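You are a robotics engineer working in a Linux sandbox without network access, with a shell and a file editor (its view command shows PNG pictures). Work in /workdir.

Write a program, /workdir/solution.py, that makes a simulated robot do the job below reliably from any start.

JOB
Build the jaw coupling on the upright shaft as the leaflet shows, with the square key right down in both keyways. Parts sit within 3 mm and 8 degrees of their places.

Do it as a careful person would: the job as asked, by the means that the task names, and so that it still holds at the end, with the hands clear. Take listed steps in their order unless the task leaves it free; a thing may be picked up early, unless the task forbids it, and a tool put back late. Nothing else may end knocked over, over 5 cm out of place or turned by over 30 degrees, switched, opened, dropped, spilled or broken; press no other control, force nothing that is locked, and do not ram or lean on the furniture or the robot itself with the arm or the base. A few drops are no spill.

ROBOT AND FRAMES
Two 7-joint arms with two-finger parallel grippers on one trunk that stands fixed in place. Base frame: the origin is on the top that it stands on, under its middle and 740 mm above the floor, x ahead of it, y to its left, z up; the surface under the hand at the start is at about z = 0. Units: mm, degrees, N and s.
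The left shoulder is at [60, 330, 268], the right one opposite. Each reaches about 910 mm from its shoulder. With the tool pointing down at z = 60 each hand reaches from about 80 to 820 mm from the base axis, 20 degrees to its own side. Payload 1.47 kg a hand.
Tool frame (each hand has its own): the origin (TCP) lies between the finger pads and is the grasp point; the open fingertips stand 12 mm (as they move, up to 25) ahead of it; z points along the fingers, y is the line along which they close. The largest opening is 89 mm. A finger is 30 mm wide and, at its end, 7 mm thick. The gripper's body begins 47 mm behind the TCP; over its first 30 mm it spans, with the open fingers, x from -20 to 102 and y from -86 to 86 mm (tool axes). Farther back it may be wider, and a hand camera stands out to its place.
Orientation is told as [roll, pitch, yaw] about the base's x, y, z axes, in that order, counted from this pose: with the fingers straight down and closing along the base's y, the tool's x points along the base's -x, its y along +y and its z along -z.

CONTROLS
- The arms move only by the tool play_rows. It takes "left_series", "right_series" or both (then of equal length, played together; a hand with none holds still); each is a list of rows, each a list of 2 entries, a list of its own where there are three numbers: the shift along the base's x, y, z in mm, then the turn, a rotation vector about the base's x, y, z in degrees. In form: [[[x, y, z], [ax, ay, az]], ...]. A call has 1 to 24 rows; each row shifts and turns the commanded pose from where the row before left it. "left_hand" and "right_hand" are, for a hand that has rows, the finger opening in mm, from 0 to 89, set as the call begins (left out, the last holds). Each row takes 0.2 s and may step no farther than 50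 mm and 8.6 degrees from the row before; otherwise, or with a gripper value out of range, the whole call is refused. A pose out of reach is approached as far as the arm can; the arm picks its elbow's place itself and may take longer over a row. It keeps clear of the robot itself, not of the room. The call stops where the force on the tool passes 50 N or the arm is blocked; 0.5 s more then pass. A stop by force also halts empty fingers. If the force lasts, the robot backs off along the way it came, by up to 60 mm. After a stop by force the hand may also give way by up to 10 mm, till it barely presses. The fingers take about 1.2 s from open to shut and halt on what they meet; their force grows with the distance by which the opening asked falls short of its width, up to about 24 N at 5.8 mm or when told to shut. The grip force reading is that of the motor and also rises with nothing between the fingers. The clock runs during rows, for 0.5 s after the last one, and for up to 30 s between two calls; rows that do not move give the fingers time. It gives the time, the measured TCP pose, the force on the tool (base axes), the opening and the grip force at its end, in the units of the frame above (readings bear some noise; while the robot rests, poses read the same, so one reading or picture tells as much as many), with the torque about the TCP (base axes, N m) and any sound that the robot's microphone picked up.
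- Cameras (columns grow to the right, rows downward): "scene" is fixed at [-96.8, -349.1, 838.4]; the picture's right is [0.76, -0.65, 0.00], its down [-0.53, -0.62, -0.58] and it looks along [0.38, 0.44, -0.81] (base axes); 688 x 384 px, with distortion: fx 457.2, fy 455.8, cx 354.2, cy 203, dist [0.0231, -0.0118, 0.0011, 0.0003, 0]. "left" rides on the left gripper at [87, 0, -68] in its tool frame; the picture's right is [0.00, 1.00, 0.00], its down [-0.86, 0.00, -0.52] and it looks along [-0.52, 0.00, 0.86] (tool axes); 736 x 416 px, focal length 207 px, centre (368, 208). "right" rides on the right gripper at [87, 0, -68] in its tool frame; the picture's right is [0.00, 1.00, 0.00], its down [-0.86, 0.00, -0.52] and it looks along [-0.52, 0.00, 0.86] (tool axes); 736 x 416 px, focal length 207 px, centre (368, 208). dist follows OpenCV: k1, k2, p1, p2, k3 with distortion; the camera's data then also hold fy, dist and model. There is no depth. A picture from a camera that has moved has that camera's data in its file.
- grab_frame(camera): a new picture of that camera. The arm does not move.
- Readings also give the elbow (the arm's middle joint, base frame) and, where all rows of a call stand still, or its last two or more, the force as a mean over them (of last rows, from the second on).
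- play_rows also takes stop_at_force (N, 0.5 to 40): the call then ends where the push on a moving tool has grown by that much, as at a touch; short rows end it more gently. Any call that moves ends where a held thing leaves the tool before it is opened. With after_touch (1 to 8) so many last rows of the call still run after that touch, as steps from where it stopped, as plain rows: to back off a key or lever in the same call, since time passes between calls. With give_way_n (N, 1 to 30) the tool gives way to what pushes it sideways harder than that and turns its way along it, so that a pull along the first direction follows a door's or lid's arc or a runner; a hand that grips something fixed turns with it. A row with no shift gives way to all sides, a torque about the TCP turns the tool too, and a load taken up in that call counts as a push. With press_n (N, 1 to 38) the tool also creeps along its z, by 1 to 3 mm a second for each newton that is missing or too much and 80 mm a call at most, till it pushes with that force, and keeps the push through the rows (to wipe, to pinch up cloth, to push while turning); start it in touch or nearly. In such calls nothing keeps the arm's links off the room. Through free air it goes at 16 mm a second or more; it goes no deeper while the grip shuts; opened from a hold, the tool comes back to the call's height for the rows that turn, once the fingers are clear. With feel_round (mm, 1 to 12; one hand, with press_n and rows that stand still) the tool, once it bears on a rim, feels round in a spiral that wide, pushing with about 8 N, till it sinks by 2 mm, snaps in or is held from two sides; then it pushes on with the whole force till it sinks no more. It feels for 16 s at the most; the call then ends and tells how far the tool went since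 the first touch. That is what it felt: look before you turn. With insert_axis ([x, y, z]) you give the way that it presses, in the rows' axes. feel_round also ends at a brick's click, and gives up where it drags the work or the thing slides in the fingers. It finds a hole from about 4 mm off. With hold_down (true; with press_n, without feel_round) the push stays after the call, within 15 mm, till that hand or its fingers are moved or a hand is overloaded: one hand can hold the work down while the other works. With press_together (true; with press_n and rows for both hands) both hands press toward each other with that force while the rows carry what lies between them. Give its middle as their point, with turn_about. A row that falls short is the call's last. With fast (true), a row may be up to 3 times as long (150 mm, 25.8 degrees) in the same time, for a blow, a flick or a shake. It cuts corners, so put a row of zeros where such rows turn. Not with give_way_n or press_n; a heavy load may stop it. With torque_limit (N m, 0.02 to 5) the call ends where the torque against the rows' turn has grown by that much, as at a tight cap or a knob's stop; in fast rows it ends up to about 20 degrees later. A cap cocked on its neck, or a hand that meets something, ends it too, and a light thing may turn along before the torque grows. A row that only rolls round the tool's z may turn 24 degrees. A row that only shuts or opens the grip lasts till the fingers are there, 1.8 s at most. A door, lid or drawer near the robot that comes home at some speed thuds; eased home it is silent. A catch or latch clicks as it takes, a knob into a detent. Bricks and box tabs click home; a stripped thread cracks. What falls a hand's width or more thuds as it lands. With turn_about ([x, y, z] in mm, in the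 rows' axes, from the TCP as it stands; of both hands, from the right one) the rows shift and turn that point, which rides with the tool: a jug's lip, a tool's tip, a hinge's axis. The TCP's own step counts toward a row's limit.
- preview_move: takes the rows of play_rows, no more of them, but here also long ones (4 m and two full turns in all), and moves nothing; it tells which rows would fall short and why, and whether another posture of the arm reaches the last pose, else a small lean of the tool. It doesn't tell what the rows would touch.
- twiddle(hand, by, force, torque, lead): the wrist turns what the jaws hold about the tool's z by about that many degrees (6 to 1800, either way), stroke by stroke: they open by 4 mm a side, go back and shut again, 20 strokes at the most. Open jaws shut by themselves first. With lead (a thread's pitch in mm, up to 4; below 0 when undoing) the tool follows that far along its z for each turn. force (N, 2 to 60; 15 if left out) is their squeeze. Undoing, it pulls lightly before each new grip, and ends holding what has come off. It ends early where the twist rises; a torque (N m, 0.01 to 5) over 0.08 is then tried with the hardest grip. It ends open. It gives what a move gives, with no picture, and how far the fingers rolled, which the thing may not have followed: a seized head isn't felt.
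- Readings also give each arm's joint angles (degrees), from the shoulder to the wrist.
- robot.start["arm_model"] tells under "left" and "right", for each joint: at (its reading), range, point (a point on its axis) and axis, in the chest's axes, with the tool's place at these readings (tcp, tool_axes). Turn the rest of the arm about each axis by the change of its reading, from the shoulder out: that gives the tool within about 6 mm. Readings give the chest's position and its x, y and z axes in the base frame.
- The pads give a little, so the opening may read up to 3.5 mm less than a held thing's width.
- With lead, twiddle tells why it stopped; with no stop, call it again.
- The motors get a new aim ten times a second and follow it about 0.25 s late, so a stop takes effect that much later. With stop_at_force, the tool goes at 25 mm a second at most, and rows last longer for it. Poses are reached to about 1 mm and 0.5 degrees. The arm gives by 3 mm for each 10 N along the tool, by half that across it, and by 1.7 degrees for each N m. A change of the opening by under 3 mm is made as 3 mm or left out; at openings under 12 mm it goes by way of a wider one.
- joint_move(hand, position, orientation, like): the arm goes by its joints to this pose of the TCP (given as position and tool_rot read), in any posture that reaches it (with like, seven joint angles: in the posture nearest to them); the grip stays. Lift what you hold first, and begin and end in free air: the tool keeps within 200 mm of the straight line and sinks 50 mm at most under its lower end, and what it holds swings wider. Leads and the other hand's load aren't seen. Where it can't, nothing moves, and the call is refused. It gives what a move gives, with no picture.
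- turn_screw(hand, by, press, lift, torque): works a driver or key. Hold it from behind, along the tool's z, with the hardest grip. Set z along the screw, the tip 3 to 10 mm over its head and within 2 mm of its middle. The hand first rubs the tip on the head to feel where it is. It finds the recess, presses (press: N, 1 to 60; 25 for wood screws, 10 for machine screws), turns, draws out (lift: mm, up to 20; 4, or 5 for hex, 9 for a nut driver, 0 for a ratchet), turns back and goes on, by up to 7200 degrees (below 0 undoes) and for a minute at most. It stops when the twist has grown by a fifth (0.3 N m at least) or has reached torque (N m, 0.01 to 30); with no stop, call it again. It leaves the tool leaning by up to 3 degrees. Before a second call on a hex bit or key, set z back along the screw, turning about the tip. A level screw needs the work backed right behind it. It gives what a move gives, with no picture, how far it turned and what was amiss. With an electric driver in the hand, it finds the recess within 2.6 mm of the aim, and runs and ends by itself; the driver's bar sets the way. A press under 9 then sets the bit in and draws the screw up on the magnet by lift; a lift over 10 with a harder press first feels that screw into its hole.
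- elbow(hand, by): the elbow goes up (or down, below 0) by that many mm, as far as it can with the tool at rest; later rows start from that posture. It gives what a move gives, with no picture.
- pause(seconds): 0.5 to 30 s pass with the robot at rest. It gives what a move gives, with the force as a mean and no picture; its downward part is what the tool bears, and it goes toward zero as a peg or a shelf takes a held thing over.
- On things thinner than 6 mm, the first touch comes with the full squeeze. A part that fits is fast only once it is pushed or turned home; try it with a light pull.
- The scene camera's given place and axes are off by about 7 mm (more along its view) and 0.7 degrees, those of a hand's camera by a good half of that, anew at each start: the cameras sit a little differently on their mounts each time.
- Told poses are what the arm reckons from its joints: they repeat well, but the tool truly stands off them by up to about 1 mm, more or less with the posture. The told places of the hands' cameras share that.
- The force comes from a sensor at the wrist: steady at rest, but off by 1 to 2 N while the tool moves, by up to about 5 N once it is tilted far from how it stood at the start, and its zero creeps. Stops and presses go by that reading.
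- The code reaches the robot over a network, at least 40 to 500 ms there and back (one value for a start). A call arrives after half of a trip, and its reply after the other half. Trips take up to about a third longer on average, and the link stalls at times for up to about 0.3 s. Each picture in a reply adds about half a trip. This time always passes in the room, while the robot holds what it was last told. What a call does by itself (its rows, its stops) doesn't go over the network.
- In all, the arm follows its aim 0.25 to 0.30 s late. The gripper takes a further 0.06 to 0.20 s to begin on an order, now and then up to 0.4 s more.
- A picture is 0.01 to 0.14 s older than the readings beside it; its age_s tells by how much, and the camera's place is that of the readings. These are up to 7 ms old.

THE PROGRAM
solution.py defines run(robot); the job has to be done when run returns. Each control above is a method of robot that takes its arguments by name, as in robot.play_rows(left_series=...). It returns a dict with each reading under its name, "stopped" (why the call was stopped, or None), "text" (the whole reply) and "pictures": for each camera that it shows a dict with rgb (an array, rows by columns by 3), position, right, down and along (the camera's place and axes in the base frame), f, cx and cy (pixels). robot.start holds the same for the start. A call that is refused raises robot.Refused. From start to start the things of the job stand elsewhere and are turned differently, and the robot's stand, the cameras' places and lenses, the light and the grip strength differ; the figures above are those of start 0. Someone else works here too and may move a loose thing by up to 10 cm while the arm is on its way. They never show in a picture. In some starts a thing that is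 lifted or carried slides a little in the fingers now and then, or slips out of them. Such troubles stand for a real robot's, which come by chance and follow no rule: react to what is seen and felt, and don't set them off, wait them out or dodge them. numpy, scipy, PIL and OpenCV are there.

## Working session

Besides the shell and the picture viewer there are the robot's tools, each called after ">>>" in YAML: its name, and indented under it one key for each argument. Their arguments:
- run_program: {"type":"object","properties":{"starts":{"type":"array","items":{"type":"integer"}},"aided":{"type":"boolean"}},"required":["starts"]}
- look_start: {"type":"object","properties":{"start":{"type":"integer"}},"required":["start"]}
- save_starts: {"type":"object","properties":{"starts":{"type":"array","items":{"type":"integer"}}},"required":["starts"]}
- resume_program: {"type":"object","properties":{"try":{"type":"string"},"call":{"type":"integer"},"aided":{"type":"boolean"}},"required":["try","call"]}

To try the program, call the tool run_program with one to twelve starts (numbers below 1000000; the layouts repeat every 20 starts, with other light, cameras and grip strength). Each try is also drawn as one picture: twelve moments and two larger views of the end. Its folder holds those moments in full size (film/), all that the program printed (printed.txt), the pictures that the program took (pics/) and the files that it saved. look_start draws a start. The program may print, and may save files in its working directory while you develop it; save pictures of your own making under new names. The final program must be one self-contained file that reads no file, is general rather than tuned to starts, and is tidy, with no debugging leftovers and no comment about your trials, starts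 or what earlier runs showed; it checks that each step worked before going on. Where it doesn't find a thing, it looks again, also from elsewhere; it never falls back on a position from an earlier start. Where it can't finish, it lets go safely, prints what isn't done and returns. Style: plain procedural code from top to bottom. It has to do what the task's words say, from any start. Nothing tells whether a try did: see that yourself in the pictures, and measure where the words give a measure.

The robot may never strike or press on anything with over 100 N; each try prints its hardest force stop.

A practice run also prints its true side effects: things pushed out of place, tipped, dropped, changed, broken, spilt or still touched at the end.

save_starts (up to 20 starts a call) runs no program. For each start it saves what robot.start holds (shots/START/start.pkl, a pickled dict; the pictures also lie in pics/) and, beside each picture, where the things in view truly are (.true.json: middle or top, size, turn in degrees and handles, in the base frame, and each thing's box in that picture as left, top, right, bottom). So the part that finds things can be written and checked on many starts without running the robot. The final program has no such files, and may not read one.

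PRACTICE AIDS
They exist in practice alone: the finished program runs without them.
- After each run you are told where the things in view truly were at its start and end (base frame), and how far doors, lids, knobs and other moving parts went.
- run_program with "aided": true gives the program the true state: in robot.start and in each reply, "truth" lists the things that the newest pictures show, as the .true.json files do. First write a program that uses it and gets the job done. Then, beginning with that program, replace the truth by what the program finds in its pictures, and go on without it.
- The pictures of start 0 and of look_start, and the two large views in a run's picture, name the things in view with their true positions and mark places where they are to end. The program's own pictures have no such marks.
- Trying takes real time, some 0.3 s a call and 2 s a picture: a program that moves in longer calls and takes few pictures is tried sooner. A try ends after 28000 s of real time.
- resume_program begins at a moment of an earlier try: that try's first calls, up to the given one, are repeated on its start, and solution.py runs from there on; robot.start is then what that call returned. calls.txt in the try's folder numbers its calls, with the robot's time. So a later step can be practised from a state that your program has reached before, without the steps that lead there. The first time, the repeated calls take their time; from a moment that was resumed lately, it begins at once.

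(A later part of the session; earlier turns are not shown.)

View /workdir/w/scene0.png

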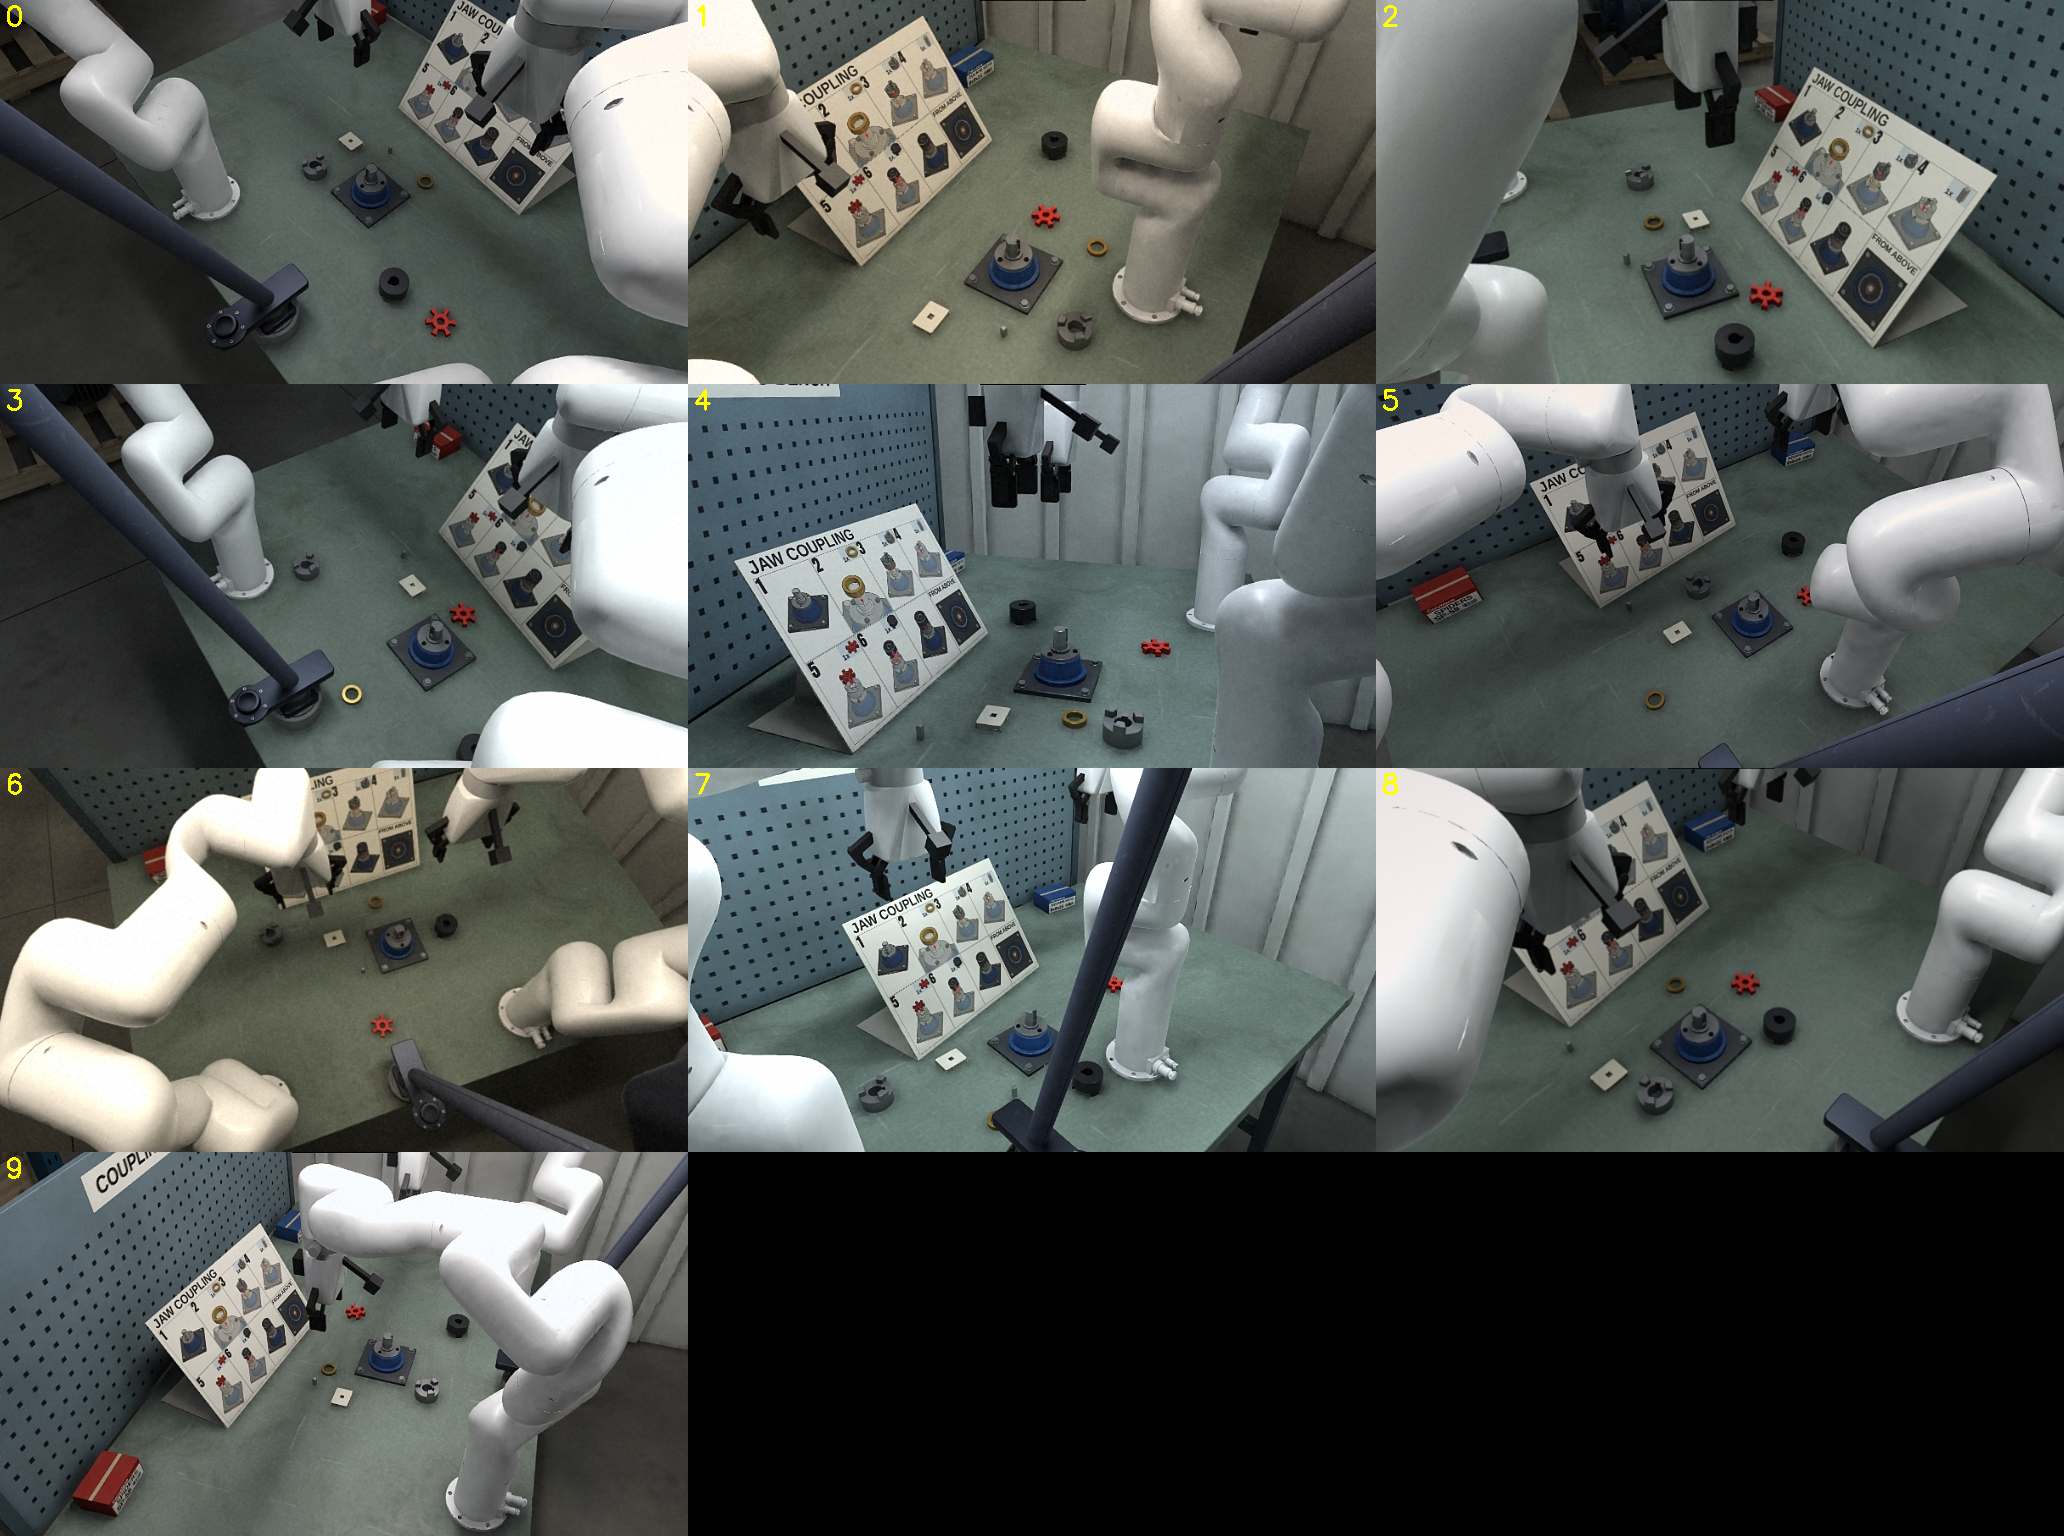

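View /workdir/w/left0.png

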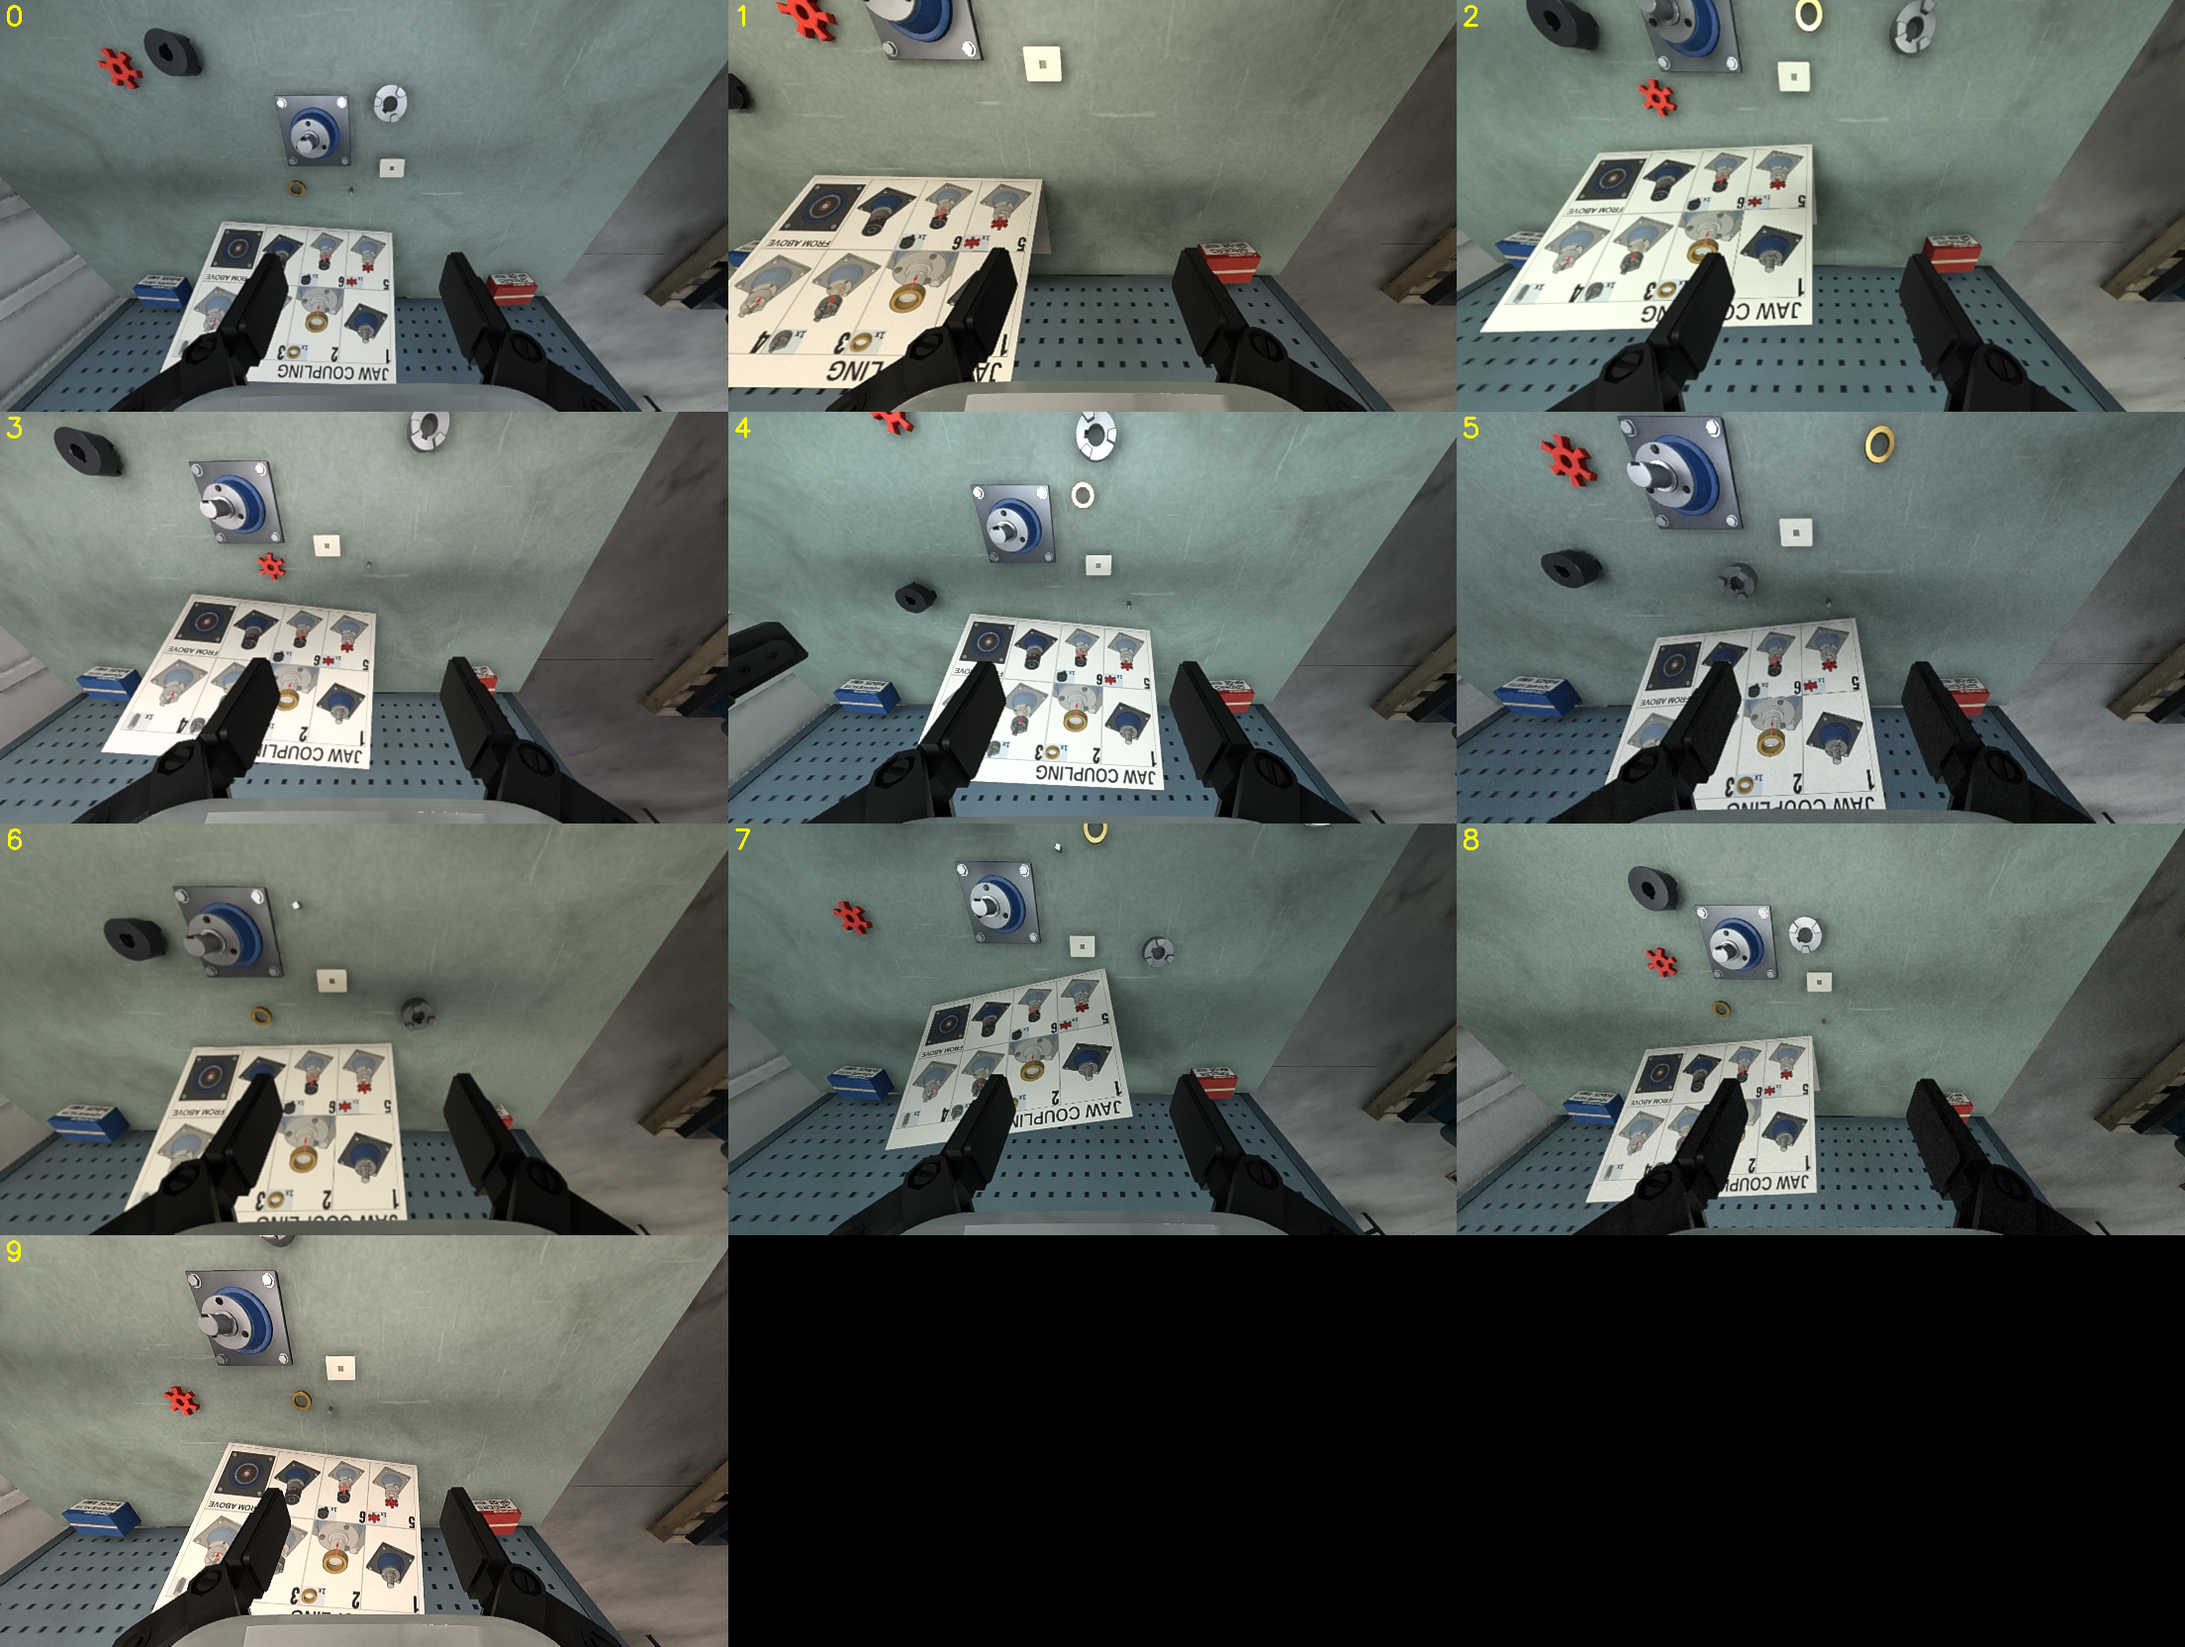

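```bash
cd /workdir && cat > w/base.py <<'EOF'
import numpy as np, cv2, pickle, time
from scipy.spatial.transform import Rotation as Rot
R0 = np.diag([-1.0, 1.0, -1.0])
S = {}
def rot(rpy): return Rot.from_euler('xyz', rpy, degrees=True).as_matrix()
def upd(r):
    for h in ('left','right'):
        if h+'_position' in r:
            S[h] = (np.array(r[h+'_position'],float), rot(r[h+'_tool_rot']))
    S['last']=r
    return r
def init(robot):
    upd(robot.start)
    for h in ('left','right'): S['cmd'+h]=S[h]
def go(robot,h,p,rpy,hand=None,step=45,**kw):
    p0,Q0=S[h]
    Q=rot(rpy); dp=np.array(p,float)-p0
    rv=Rot.from_matrix(Q@Q0.T).as_rotvec(degrees=True)
    n=int(max(1,np.ceil(np.linalg.norm(dp)/step),np.ceil(np.linalg.norm(rv)/8)))
    rows=[[list(map(float,dp/n)),list(map(float,rv/n))]]*n
    while rows:
        a={h+'_series':rows[:24]}
        if hand is not None: a[h+'_hand']=hand
        r=upd(robot.play_rows(**a,**kw)); rows=rows[24:]
    print(h,np.round(p,1),rpy,'->',r[h+'_position'],r[h+'_tool_rot'],r['stopped'],r[h+'_joint angles'],list(r.get('pictures',{})))
    return r
EOF
cat w/base.py > solution.py; cat >> solution.py <<'EOF'
def run(robot):
    init(robot)
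    print(robot.start.get('truth'))
    r=go(robot,'left',[500,140,260],[0,-27,-5])
    print(r['text'])
    print({k:v for k,v in r.items() if k not in('text','pictures')})
    for y,z,x in [(150,215,640),(40,215,630),(-70,215,620),(-70,110,555),(40,110,565),(150,110,575)]:
        r=go(robot,'left',[x-15,y,z],[0,-27,-5])
        robot.grab_frame(camera='left')
    go(robot,'left',[450,150,250],[0,0,0])
    r=robot.grab_frame(camera='left')
    print({k:v for k,v in r.items() if k not in('pictures',)})
EOF
```

```text
(no output)
```

>>> run_program:
  starts: [0]
  aided: true

```text
start 0: the program ran to its end; ended at 13 s after 15 calls; force stops 0; side effects: none; picture: runs/002_start0/film.png
truly, at the start (base frame, mm): brass spacer middle [454.0, 42.0, 5.0], turned 77.0 degrees; grey jaw hub middle [283.0, 237.0, 19.0], turned 49.0 degrees; square key middle [456.0, 163.0, 13.0], turned 145.0 degrees; red spider middle [231.0, -210.0, 7.0], turned -164.0 degrees; black jaw hub middle [213.0, -101.0, 19.0], turned -114.0 degrees; key block middle [405.0, 250.0, 6.0], turned -90.0 degrees; leaflet middle [656.0, 44.0, 133.0], turned -95.0 degrees
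truly, at the end (base frame, mm): brass spacer middle [454.0, 42.0, 5.0], turned 77.0 degrees; grey jaw hub middle [283.0, 237.0, 19.0], turned 49.0 degrees; square key middle [456.0, 163.0, 13.0], turned 145.0 degrees; red spider middle [231.0, -210.0, 7.0], turned -164.0 degrees; black jaw hub middle [213.0, -101.0, 19.0], turned -114.0 degrees; key block middle [405.0, 250.0, 6.0], turned -90.0 degrees; leaflet middle [656.0, 44.0, 133.0], turned -95.0 degrees
op_z': [0.0, 25.0]}, {'name': 'red spider', 'centre': [231.0, -210.0, 7.0], 'size': [56.0, 54.0, 13.0], 'yaw': -164.0, 'tilt': 0, 'foot_top_z': [0.0, 13.0]}, {'name': 'black jaw hub', 'centre': [213.0, -101.0, 19.0], 'size': [58.0, 58.0, 38.0], 'yaw': -114.0, 'tilt': 0, 'foot_top_z': [0.0, 38.0]}, {'name': 'leaflet', 'centre': [656.0, 44.0, 133.0], 'size': [420.0, 193.0, 265.0], 'yaw': -95.0, 'tilt': 0, 'foot_top_z': [0.0, 265.0]}, {'name': 'key block', 'centre': [405.0, 250.0, 6.0], 'size': [50.0, 40.0, 11.0], 'yaw': -90.0, 'tilt': 0, 'foot_top_z': [0.0, 11.0]}]}
left [625 150 215] [0, -27, -5] -> [625.9, 150.1, 215.5] [-0.2, -26.8, -4.9] None [45.2, 10.0, -27.3, 118.3, -3.8, 26.6, -162.6] []
left [615  40 215] [0, -27, -5] -> [616.0, 41.6, 214.9] [-0.2, -27.0, -4.8] None [54.3, 17.1, -26.5, 109.2, -7.0, 30.9, -149.3] []
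left [605 -70 215] [0, -27, -5] -> [603.9, -71.6, 213.6] [0.1, -27.3, -5.4] None [58.6, 27.6, -22.4, 93.5, -8.5, 38.4, -139.2] []
left [540 -70 110] [0, -27, -5] -> [540.5, -69.4, 111.9] [0.1, -27.2, -4.8] None [67.1, 28.5, -26.5, 111.0, -13.5, 22.6, -127.6] []
left [550  40 110] [0, -27, -5] -> [549.5, 39.9, 109.5] [-0.1, -26.6, -4.9] None [61.4, 19.2, -29.9, 126.2, -14.3, 14.0, -136.8] []
left [560 150 110] [0, -27, -5] -> [559.8, 149.9, 110.4] [0.0, -27.3, -5.1] None [48.1, 12.0, -28.5, 136.7, -15.3, 6.6, -148.9] []
left [450 150 250] [0, 0, 0] -> [449.7, 150.0, 250.5] [0.0, -0.3, -0.3] None [48.4, -9.4, -22.2, 122.7, -4.0, 65.8, -152.2] []
{'stopped': None, 'text': 'taken', 'taken': '', 'truth': [{'name': 'brass spacer', 'centre': [454.0, 42.0, 5.0], 'size': [38.0, 38.0, 10.0], 'yaw': 77.0, 'tilt': 0, 'foot_top_z': [0.0, 10.0]}, {'name': 'grey jaw hub', 'centre': [283.0, 237.0, 19.0], 'size': [58.0, 58.0, 38.0], 'yaw': 49.0, 'tilt': 0, 'foot_top_z': [0.0, 38.0]}, {'name': 'square key', 'centre': [456.0, 163.0, 13.0], 'size': [8.0, 8.0, 25.0], 'yaw': 145.0, 'tilt': 0, 'foot_top_z': [0.0, 25.0]}, {'name': 'red spider', 'centre': [231.0, -210.0, 7.0], 'size': [56.0, 54.0, 13.0], 'yaw': -164.0, 'tilt': 0, 'foot_top_z': [0.0, 13.0]}, {'name': 'black jaw hub', 'centre': [213.0, -101.0, 19.0], 'size': [58.0, 58.0, 38.0], 'yaw': -114.0, 'tilt': 0, 'foot_top_z': [0.0, 38.0]}, {'name': 'key block', 'centre': [405.0, 250.0, 6.0], 'size': [50.0, 40.0, 11.0], 'yaw': -90.0, 'tilt': 0, 'foot_top_z': [0.0, 11.0]}, {'name': 'leaflet', 'centre': [656.0, 44.0, 133.0], 'size': [420.0, 193.0, 265.0], 'yaw': -95.0, 'tilt': 0, 'foot_top_z': [0.0, 265.0]}]}
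```

```bash
cd /workdir && ls -R runs/002_start0 && head -c 2500 runs/002_start0/printed.txt | tail -c 1700; cat runs/002_start0/calls.txt | cut -c1-200; python3 -c "
import cv2,glob,numpy as np
fs=sorted(glob.glob('runs/002_start0/pics/*left.png'))
print(fs)
ims=[cv2.rotate(cv2.imread(f),cv2.ROTATE_180) for f in fs]
ims=ims[-7:-1]
ims=[cv2.resize(i[60:,150:590],None,fx=1.6,fy=1.6,interpolation=cv2.INTER_CUBIC) for i in ims]
cv2.imwrite('w/leaf.png',np.vstack([np.hstack(ims[:3]),np.hstack(ims[3:][::-1])]))
"
```

```text
runs/002_start0:
calls.txt
film
film.png
pics
printed.txt
solution.py

runs/002_start0/film:
00_0s.png
01_0s.png
02_5s.png
03_5s.png
04_5s.png
05_5s.png
06_10s.png
07_10s.png
08_10s.png
09_10s.png
10_13s.png
11_13s.png

runs/002_start0/pics:
000_left.json
000_left.png
000_right.json
000_right.png
000_scene.json
000_scene.png
003_left.json
003_left.png
006_left.json
006_left.png
008_left.json
008_left.png
010_left.json
010_left.png
013_left.json
013_left.png
015_left.json
015_left.png
017_left.json
017_left.png
_z': [0.0, 11.0]}, {'name': 'leaflet', 'centre': [656.0, 44.0, 133.0], 'size': [420.0, 193.0, 265.0], 'yaw': -95.0, 'tilt': 0, 'foot_top_z': [0.0, 265.0]}]
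left [500 140 260] [0, -27, -5] -> [499.7, 139.2, 259.2] [0.2, -27.0, -5.0] None [48.7, -16.1, -21.4, 136.2, -27.1, 36.3, -139.4] []
time_s: 1.8
left_position: [499.7, 139.2, 259.2]
left_tool_rot: [0.2, -27.0, -5.0]
left_contact_force: [0.1, -0.9, 0.4]
left_moment: [0.13, 0.05, 0.08]
left_width: 88.9
left_gripper_force: 0.1
left_joint angles: [48.7, -16.1, -21.4, 136.2, -27.1, 36.3, -139.4]
left_elbow: [52.0, 368.0, 563.0]
right_position: [365.5, -141.6, 386.0]
right_tool_rot: [0.0, 0.0, -0.2]
right_contact_force: [0.0, 0.0, -0.1]
right_moment: [0.0, 0.0, 0.0]
right_width: 88.9
right_gripper_force: 0.1
right_joint angles: [62.8, -24.4, -23.3, 112.3, -9.4, 90.4, -138.5]
right_elbow: [43.0, -408.0, 555.0]
left joints allow a turn about the tool's z of: [40.0, -360.0]
chest position: [0.0, -0.0, 268.2]
chest axes: [[1.0, 0.0, 0.0], [0.0, 1.0, 0.0], [0.0, 0.0, 1.0]]
{'stopped': None, 'time_s': 1.8, 'left_position': [499.7, 139.2, 259.2], 'left_tool_rot': [0.2, -27.0, -5.0], 'left_contact_force': [0.1, -0.9, 0.4], 'left_moment': [0.13, 0.05, 0.08], 'left_width': 88.9, 'left_gripper_force': 0.1, 'left_joint angles': [48.7, -16.1, -21.4, 136.2, -27.1, 36.3, -139.4], 'left_elbow': [52.0, 368.0, 563.0], 'right_position': [365.5, -141.6, 386.0], 'right_tool_rot': [0.0, 0.0, -0.2], 'right_contact_force': [0.0, 0.0, -0.1], 'right_moment': [0.0, 0.0, 0.0], 'right_width': 88.9, 'right_gripper_force': 0.1, 'right_joint angles': [62.8, -24.4, -23.3, 112.3, -9.4, 90.4, -138.5], 'right_elbow': [43.0, -408.0, 555.0], "left joints allow a1 1.8 s play_rows
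2 3.0 s play_rows
3 3.1 s grab_frame
4 5.2 s play_rows
5 5.3 s grab_frame
6 7.4 s play_rows
7 7.5 s grab_frame
8 8.8 s play_rows
9 8.9 s grab_frame
10 10.3 s play_rows
11 10.4 s grab_frame
12 11.7 s play_rows
13 11.8 s grab_frame
14 13.2 s play_rows
15 13.3 s grab_frame
['runs/002_start0/pics/000_left.png', 'runs/002_start0/pics/003_left.png', 'runs/002_start0/pics/006_left.png', 'runs/002_start0/pics/008_left.png', 'runs/002_start0/pics/010_left.png', 'runs/002_start0/pics/013_left.png', 'runs/002_start0/pics/015_left.png', 'runs/002_start0/pics/017_left.png']
```

View /workdir/w/leaf.png

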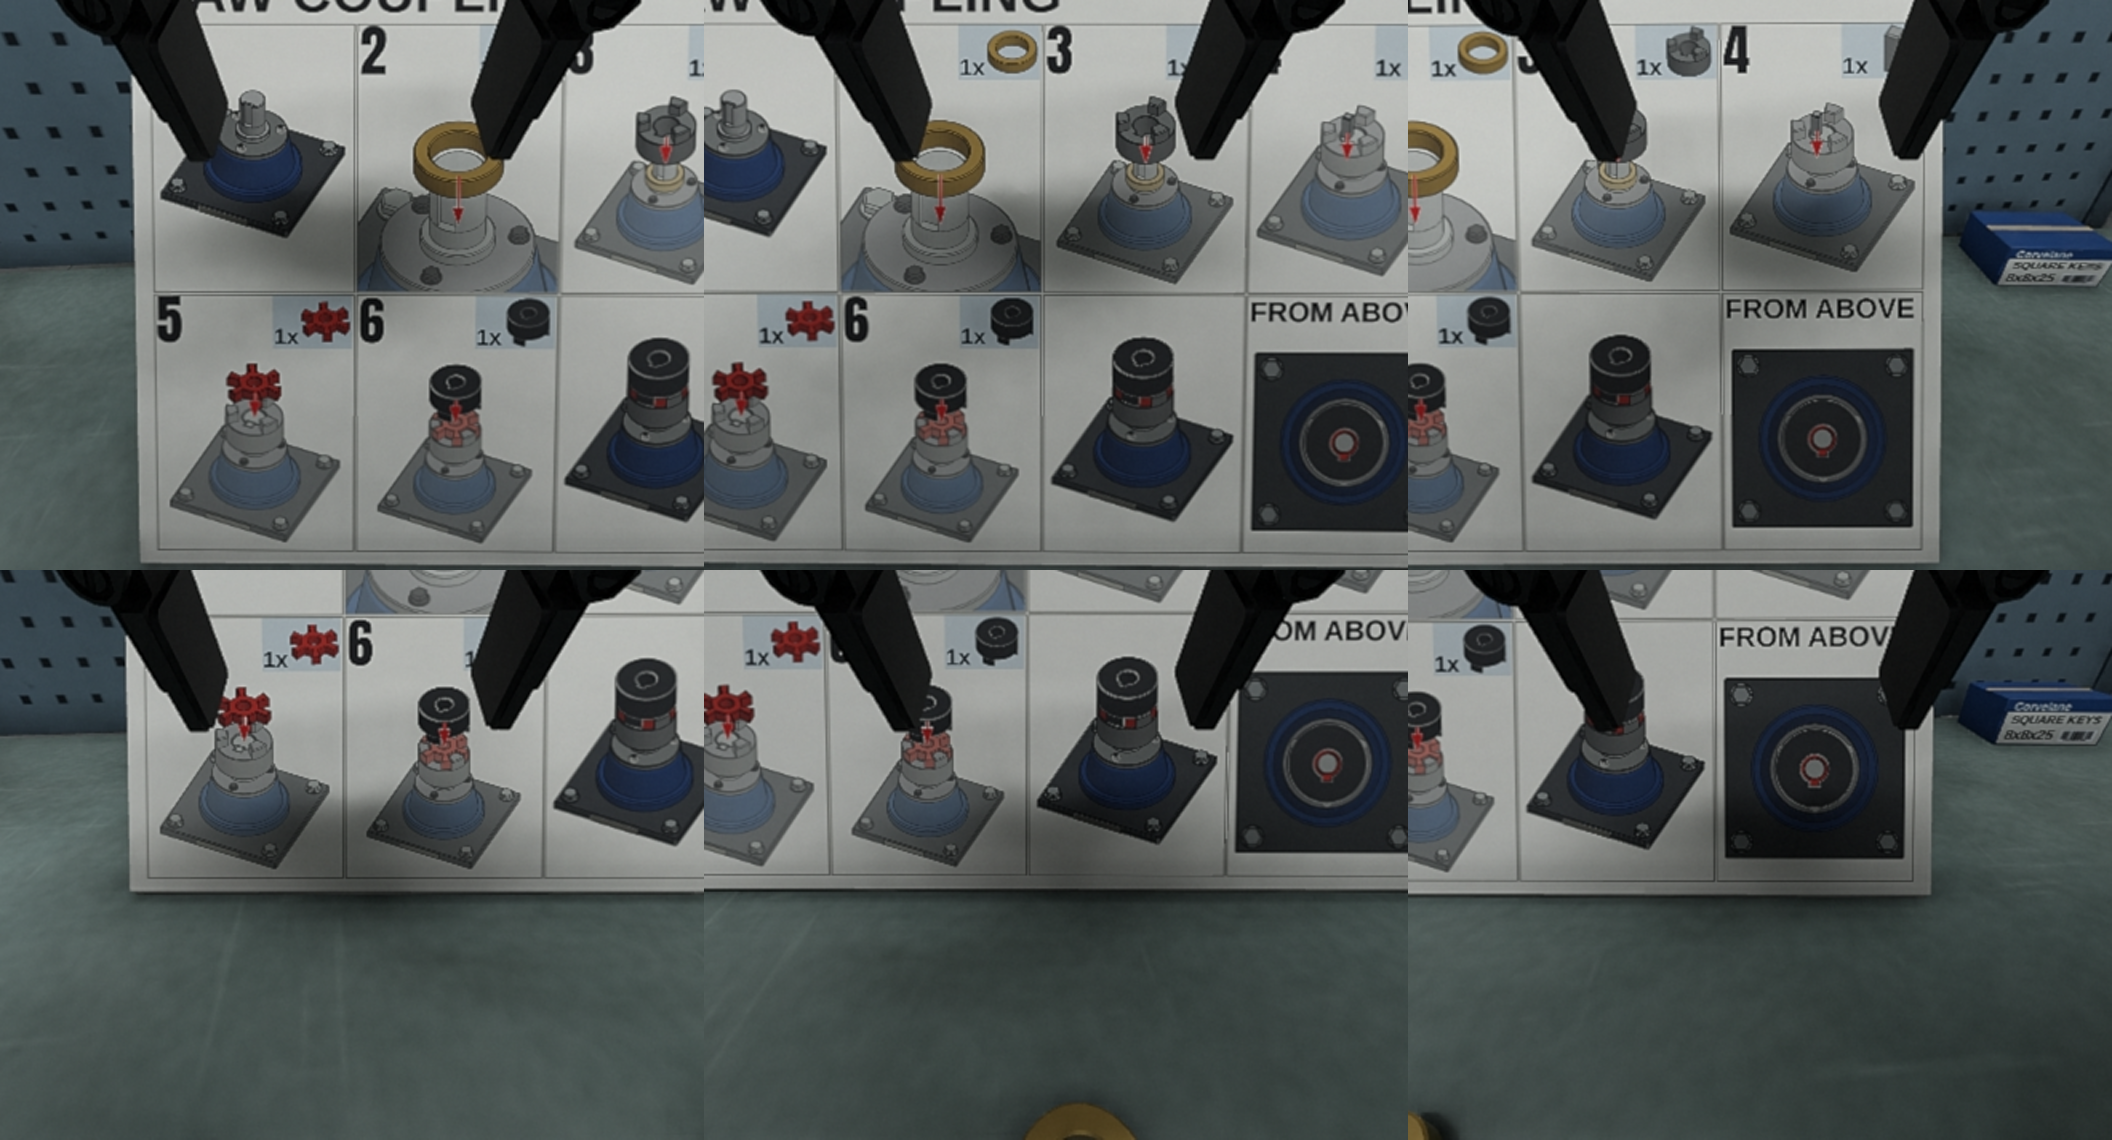

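```bash
cd /workdir && python3 -c "
import cv2,glob,numpy as np
im=cv2.imread('w/leaf.png')
def c(x,y,w=220,h=240): 
    a=cv2.resize(im[y:y+h,x:x+w],None,fx=2.4,fy=2.4,interpolation=cv2.INTER_CUBIC)
    return np.clip(255*(a/200.)**0.7,0,255).astype(np.uint8)
cv2.imwrite('w/leaf2.png',np.vstack([np.hstack([c(140,60),c(830,60),c(1030,60),c(1715,60)]),np.hstack([c(145,315),c(835,315),c(1030,640),c(1705,640)])]))
"
cat w/base.py > solution.py; cat >> solution.py <<'EOF'
def run(robot):
    init(robot)
    def shot(h,p,rpy):
        go(robot,h,p,rpy)
        robot.pause(seconds=0.5)
        robot.grab_frame(camera=h)
    def over(h,x,y,z,yaw=0,pitch=0,back=0):
        Q=rot([0,pitch,yaw])
        cam=Q@R0@np.array([87,0,-68.])
        shot(h,np.array([x,y,z])+rot([0,0,yaw])@np.array([-back,0,0])-cam,[0,pitch,yaw])
    go(robot,'right',[365,-350,386],[0,0,0])
    sx,sy=355,100
    over('left',sx,sy,240,0,31)
    over('left',sx,sy,205,0,0,10)
    over('left',sx,sy,205,0,0,70)
    over('left',sx,sy,205,-60,0,70)
    over('left',sx,sy,205,-120,0,70)
    go(robot,'left',[sx,sy,250],[0,0,0])
    over('left',sx,sy,130,0,-31,150)
    go(robot,'left',[283,237,250],[0,0,0])
    over('left',283,237,160,0,31)
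    over('left',283,237,140,0,0,60)
    over('left',405,250,130,0,0,40)
    over('left',456,163,125,0,0,40)
    over('left',454,42,125,0,0,40)
    go(robot,'left',[400,250,300],[0,0,0])
    over('right',213,-101,160,0,31)
    over('right',213,-101,140,0,0,60)
    over('right',231,-210,140,0,31)
    over('right',231,-210,120,0,0,60)
EOF
```

```text
(no output)
```

View /workdir/w/leaf2.png

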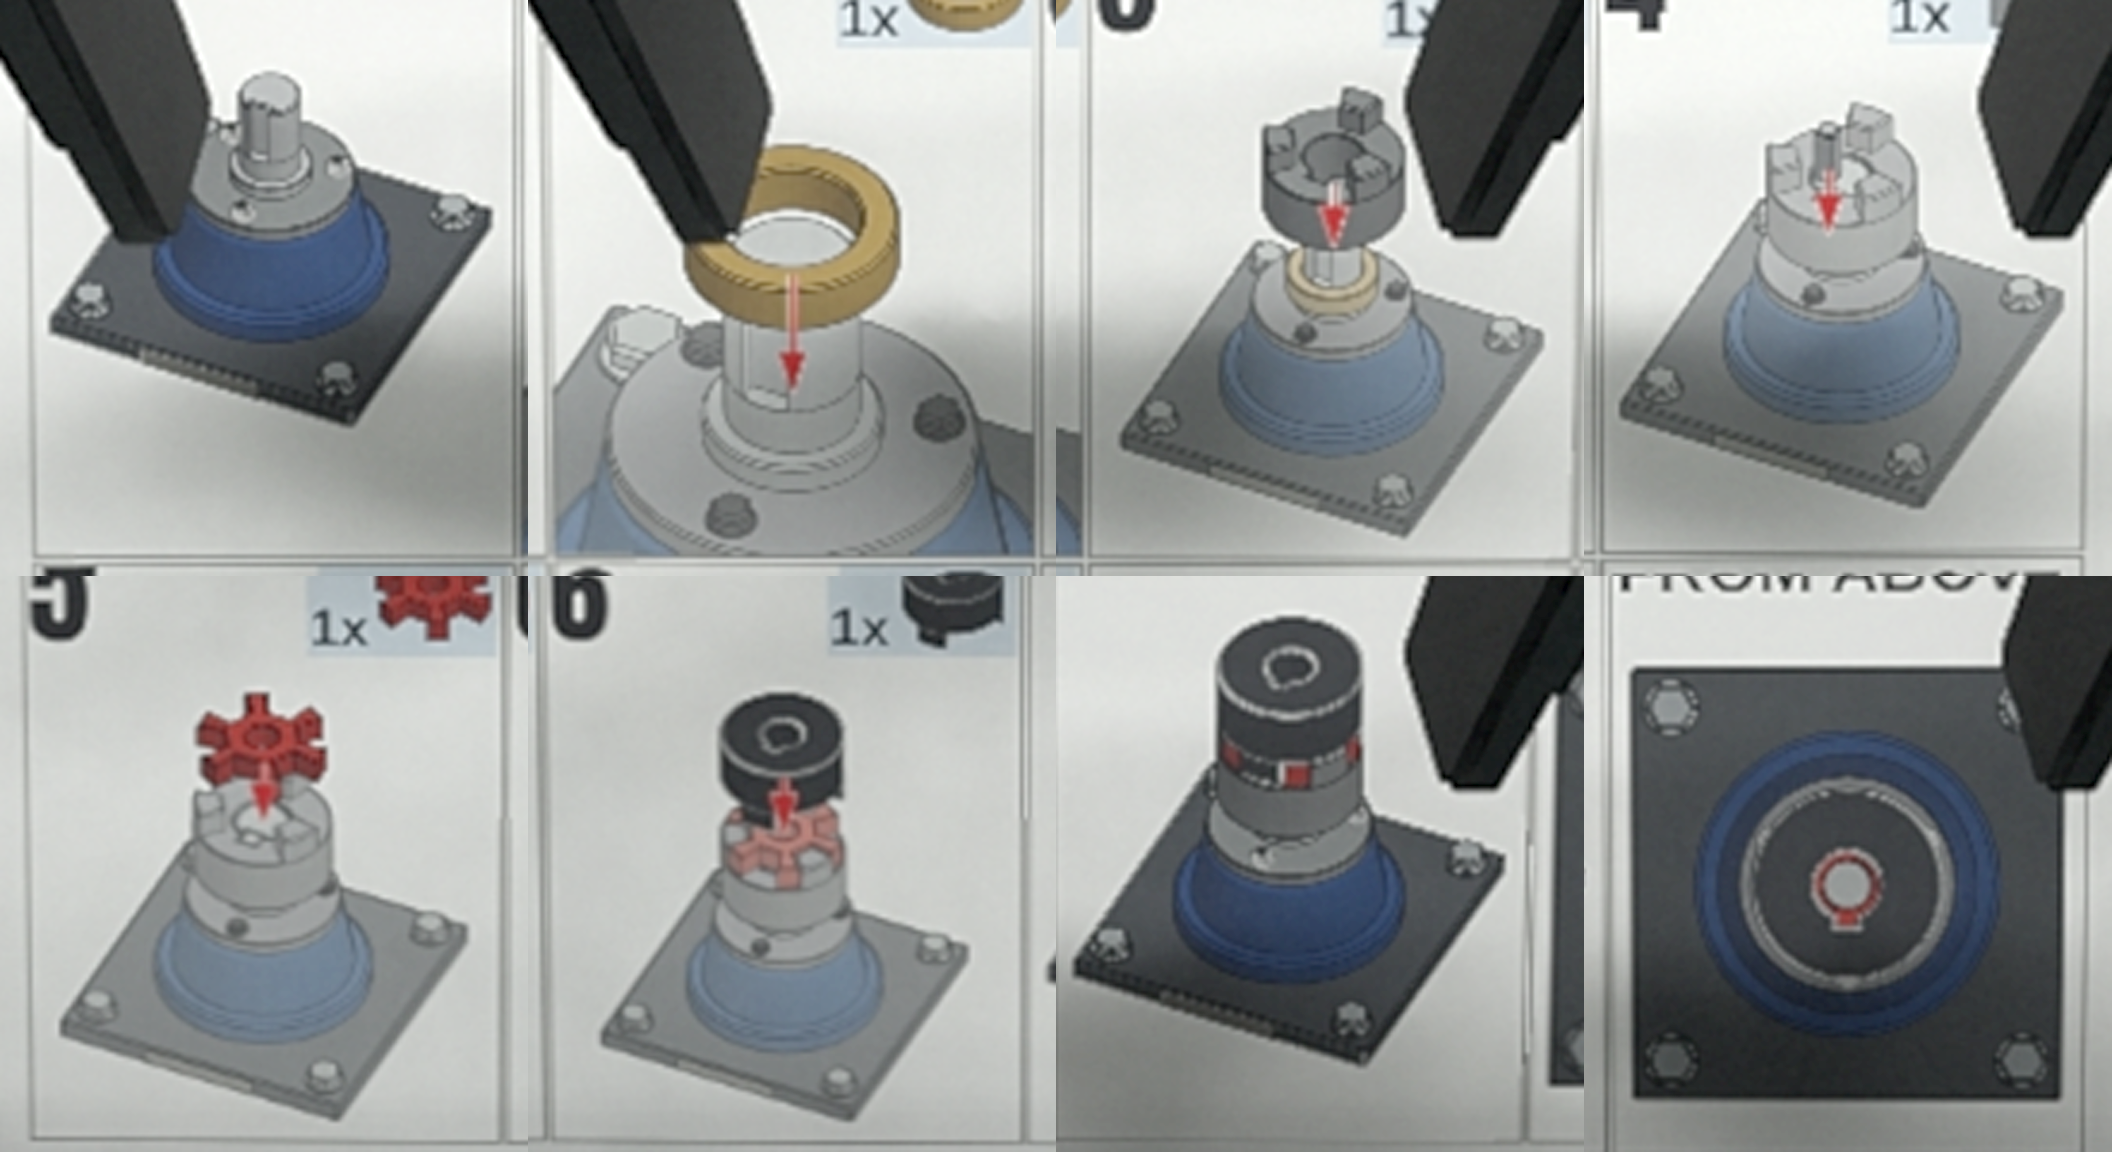

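>>> run_program:
  starts: [0]

```text
start 0: the program ran to its end; ended at 53 s after 49 calls; force stops 0; side effects: none; picture: runs/003_start0/film.png
truly, at the start (base frame, mm): brass spacer middle [454.0, 42.0, 5.0], turned 77.0 degrees; grey jaw hub middle [283.0, 237.0, 19.0], turned 49.0 degrees; square key middle [456.0, 163.0, 13.0], turned 145.0 degrees; red spider middle [231.0, -210.0, 7.0], turned -164.0 degrees; black jaw hub middle [213.0, -101.0, 19.0], turned -114.0 degrees; key block middle [405.0, 250.0, 6.0], turned -90.0 degrees; leaflet middle [656.0, 44.0, 133.0], turned -95.0 degrees
truly, at the end (base frame, mm): brass spacer middle [454.0, 42.0, 5.0], turned 77.0 degrees; grey jaw hub middle [283.0, 237.0, 19.0], turned 49.0 degrees; square key middle [456.0, 163.0, 13.0], turned 145.0 degrees; red spider middle [231.0, -210.0, 7.0], turned -164.0 degrees; black jaw hub middle [213.0, -101.0, 19.0], turned -114.0 degrees; key block middle [405.0, 250.0, 6.0], turned -90.0 degrees; leaflet middle [656.0, 44.0, 133.0], turned -95.0 degrees
 0, 0] -> [364.8, -350.5, 385.8] [0.2, 0.1, -0.1] None [52.4, -43.0, -33.8, 118.7, -22.3, 98.3, -157.0] []
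left [394.6 100.  136.9] [0, 31, 0] -> [394.6, 99.9, 135.8] [0.1, 30.9, -0.1] None [51.8, 18.1, -27.3, 111.6, 20.1, 82.3, -164.6] []
left [432. 100. 137.] [0, 0, 0] -> [431.7, 99.9, 138.3] [-0.3, 0.2, 0.3] None [58.4, 0.9, -26.8, 131.8, 1.0, 47.4, -148.8] []
left [372. 100. 137.] [0, 0, 0] -> [371.9, 100.4, 136.7] [0.2, -0.3, -0.3] None [59.6, -8.8, -23.0, 142.1, -5.3, 46.0, -139.7] []
left [363.5  85.3 137. ] [0, 0, -60] -> [364.4, 84.5, 136.8] [0.0, 0.2, -59.8] None [116.0, -27.5, -74.6, 139.3, -33.5, 53.9, -175.1] []
left [346.5  85.3 137. ] [0, 0, -120] -> [354.6, 85.6, 135.8] [-0.1, -0.3, -91.8] None [143.3, -106.2, -64.6, 135.0, -83.7, 118.9, -175.5] []
left [355 100 250] [0, 0, 0] -> [355.1, 99.9, 250.7] [0.1, 0.3, 0.0] None [138.0, -80.1, -56.8, 125.7, -60.9, 109.8, -88.1] []
left [314.6 100.  116.5] [0, -31, 0] -> [314.4, 99.8, 116.5] [-0.1, -30.9, 0.1] None [130.7, -79.9, -70.6, 161.8, -96.9, 98.6, -67.7] []
left [283 237 250] [0, 0, 0] -> [282.8, 237.2, 249.4] [-0.4, -0.3, -0.3] None [112.5, -93.5, -41.8, 145.5, -49.3, 117.8, -93.3] []
left [322.6 237.   56.9] [0, 31, 0] -> [322.4, 236.8, 56.3] [0.5, 31.4, 0.1] None [111.7, -96.3, -86.0, 133.5, -62.1, 109.6, -108.2] []
left [310. 237.  72.] [0, 0, 0] -> [310.3, 236.1, 73.4] [-0.1, -0.2, 0.1] None [94.6, -94.6, -77.4, 161.0, -79.8, 98.3, -104.1] []
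left [452. 250.  62.] [0, 0, 0] -> [453.2, 250.8, 61.4] [0.0, 0.3, 0.1] None [108.6, -92.0, -82.7, 135.4, -86.0, 96.6, -115.8] []
left [503. 163.  57.] [0, 0, 0] -> [502.0, 162.8, 57.2] [0.1, -0.3, 0.0] None [128.5, -90.5, -84.4, 121.1, -87.8, 95.0, -110.3] []
left [501.  42.  57.] [0, 0, 0] -> [501.0, 41.9, 56.4] [0.2, 0.0, 0.2] None [149.5, -89.2, -85.5, 108.4, -87.8, 94.2, -101.8] []
left [400 250 300] [0, 0, 0] -> [399.7, 250.1, 300.1] [-0.3, 0.1, 0.1] None [117.0, -82.0, -47.9, 122.4, -57.0, 118.8, -108.6] []
right [ 252.6 -101.    56.9] [0, 31, 0] -> [253.2, -101.3, 57.6] [0.1, 31.0, 0.3] None [75.2, 7.1, -37.6, 142.0, 25.7, 61.0, -161.7] []
right [ 240. -101.   72.] [0, 0, 0] -> [240.0, -100.4, 72.1] [-0.1, -0.2, 0.0] None [74.1, -18.6, -24.9, 163.7, -14.3, 34.0, -117.7] []
right [ 270.6 -210.    36.9] [0, 31, 0] -> [270.4, -210.2, 36.6] [0.4, 31.0, 0.0] None [74.8, 5.8, -53.3, 149.6, 18.2, 57.9, -173.6] []
right [ 258. -210.   52.] [0, 0, 0] -> [257.1, -210.2, 51.4] [0.0, -0.2, 0.0] None [55.2, -30.4, -33.5, 175.4, -30.0, 34.2, -129.0] []
```

```bash
cd /workdir && python3 -c "
import cv2,glob,numpy as np
fs=sorted(glob.glob('runs/003_start0/pics/*.png'))[3:]
print(fs)
ims=[cv2.imread(f) for f in fs]
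for f,i in zip(fs,ims): cv2.putText(i,f[-14:],(5,25),0,0.7,(0,255,255),2)
ims+=[ims[0]*0]*(15-len(ims))
cv2.imwrite('w/a.png',np.vstack([np.hstack(ims[r*3:r*3+3]) for r in range(5)]))
"
```

```text
['runs/003_start0/pics/004_left.png', 'runs/003_start0/pics/008_left.png', 'runs/003_start0/pics/011_left.png', 'runs/003_start0/pics/015_left.png', 'runs/003_start0/pics/018_left.png', 'runs/003_start0/pics/023_left.png', 'runs/003_start0/pics/028_left.png', 'runs/003_start0/pics/031_left.png', 'runs/003_start0/pics/035_left.png', 'runs/003_start0/pics/038_left.png', 'runs/003_start0/pics/042_left.png', 'runs/003_start0/pics/047_right.png', 'runs/003_start0/pics/050_right.png', 'runs/003_start0/pics/054_right.png', 'runs/003_start0/pics/057_right.png']
```

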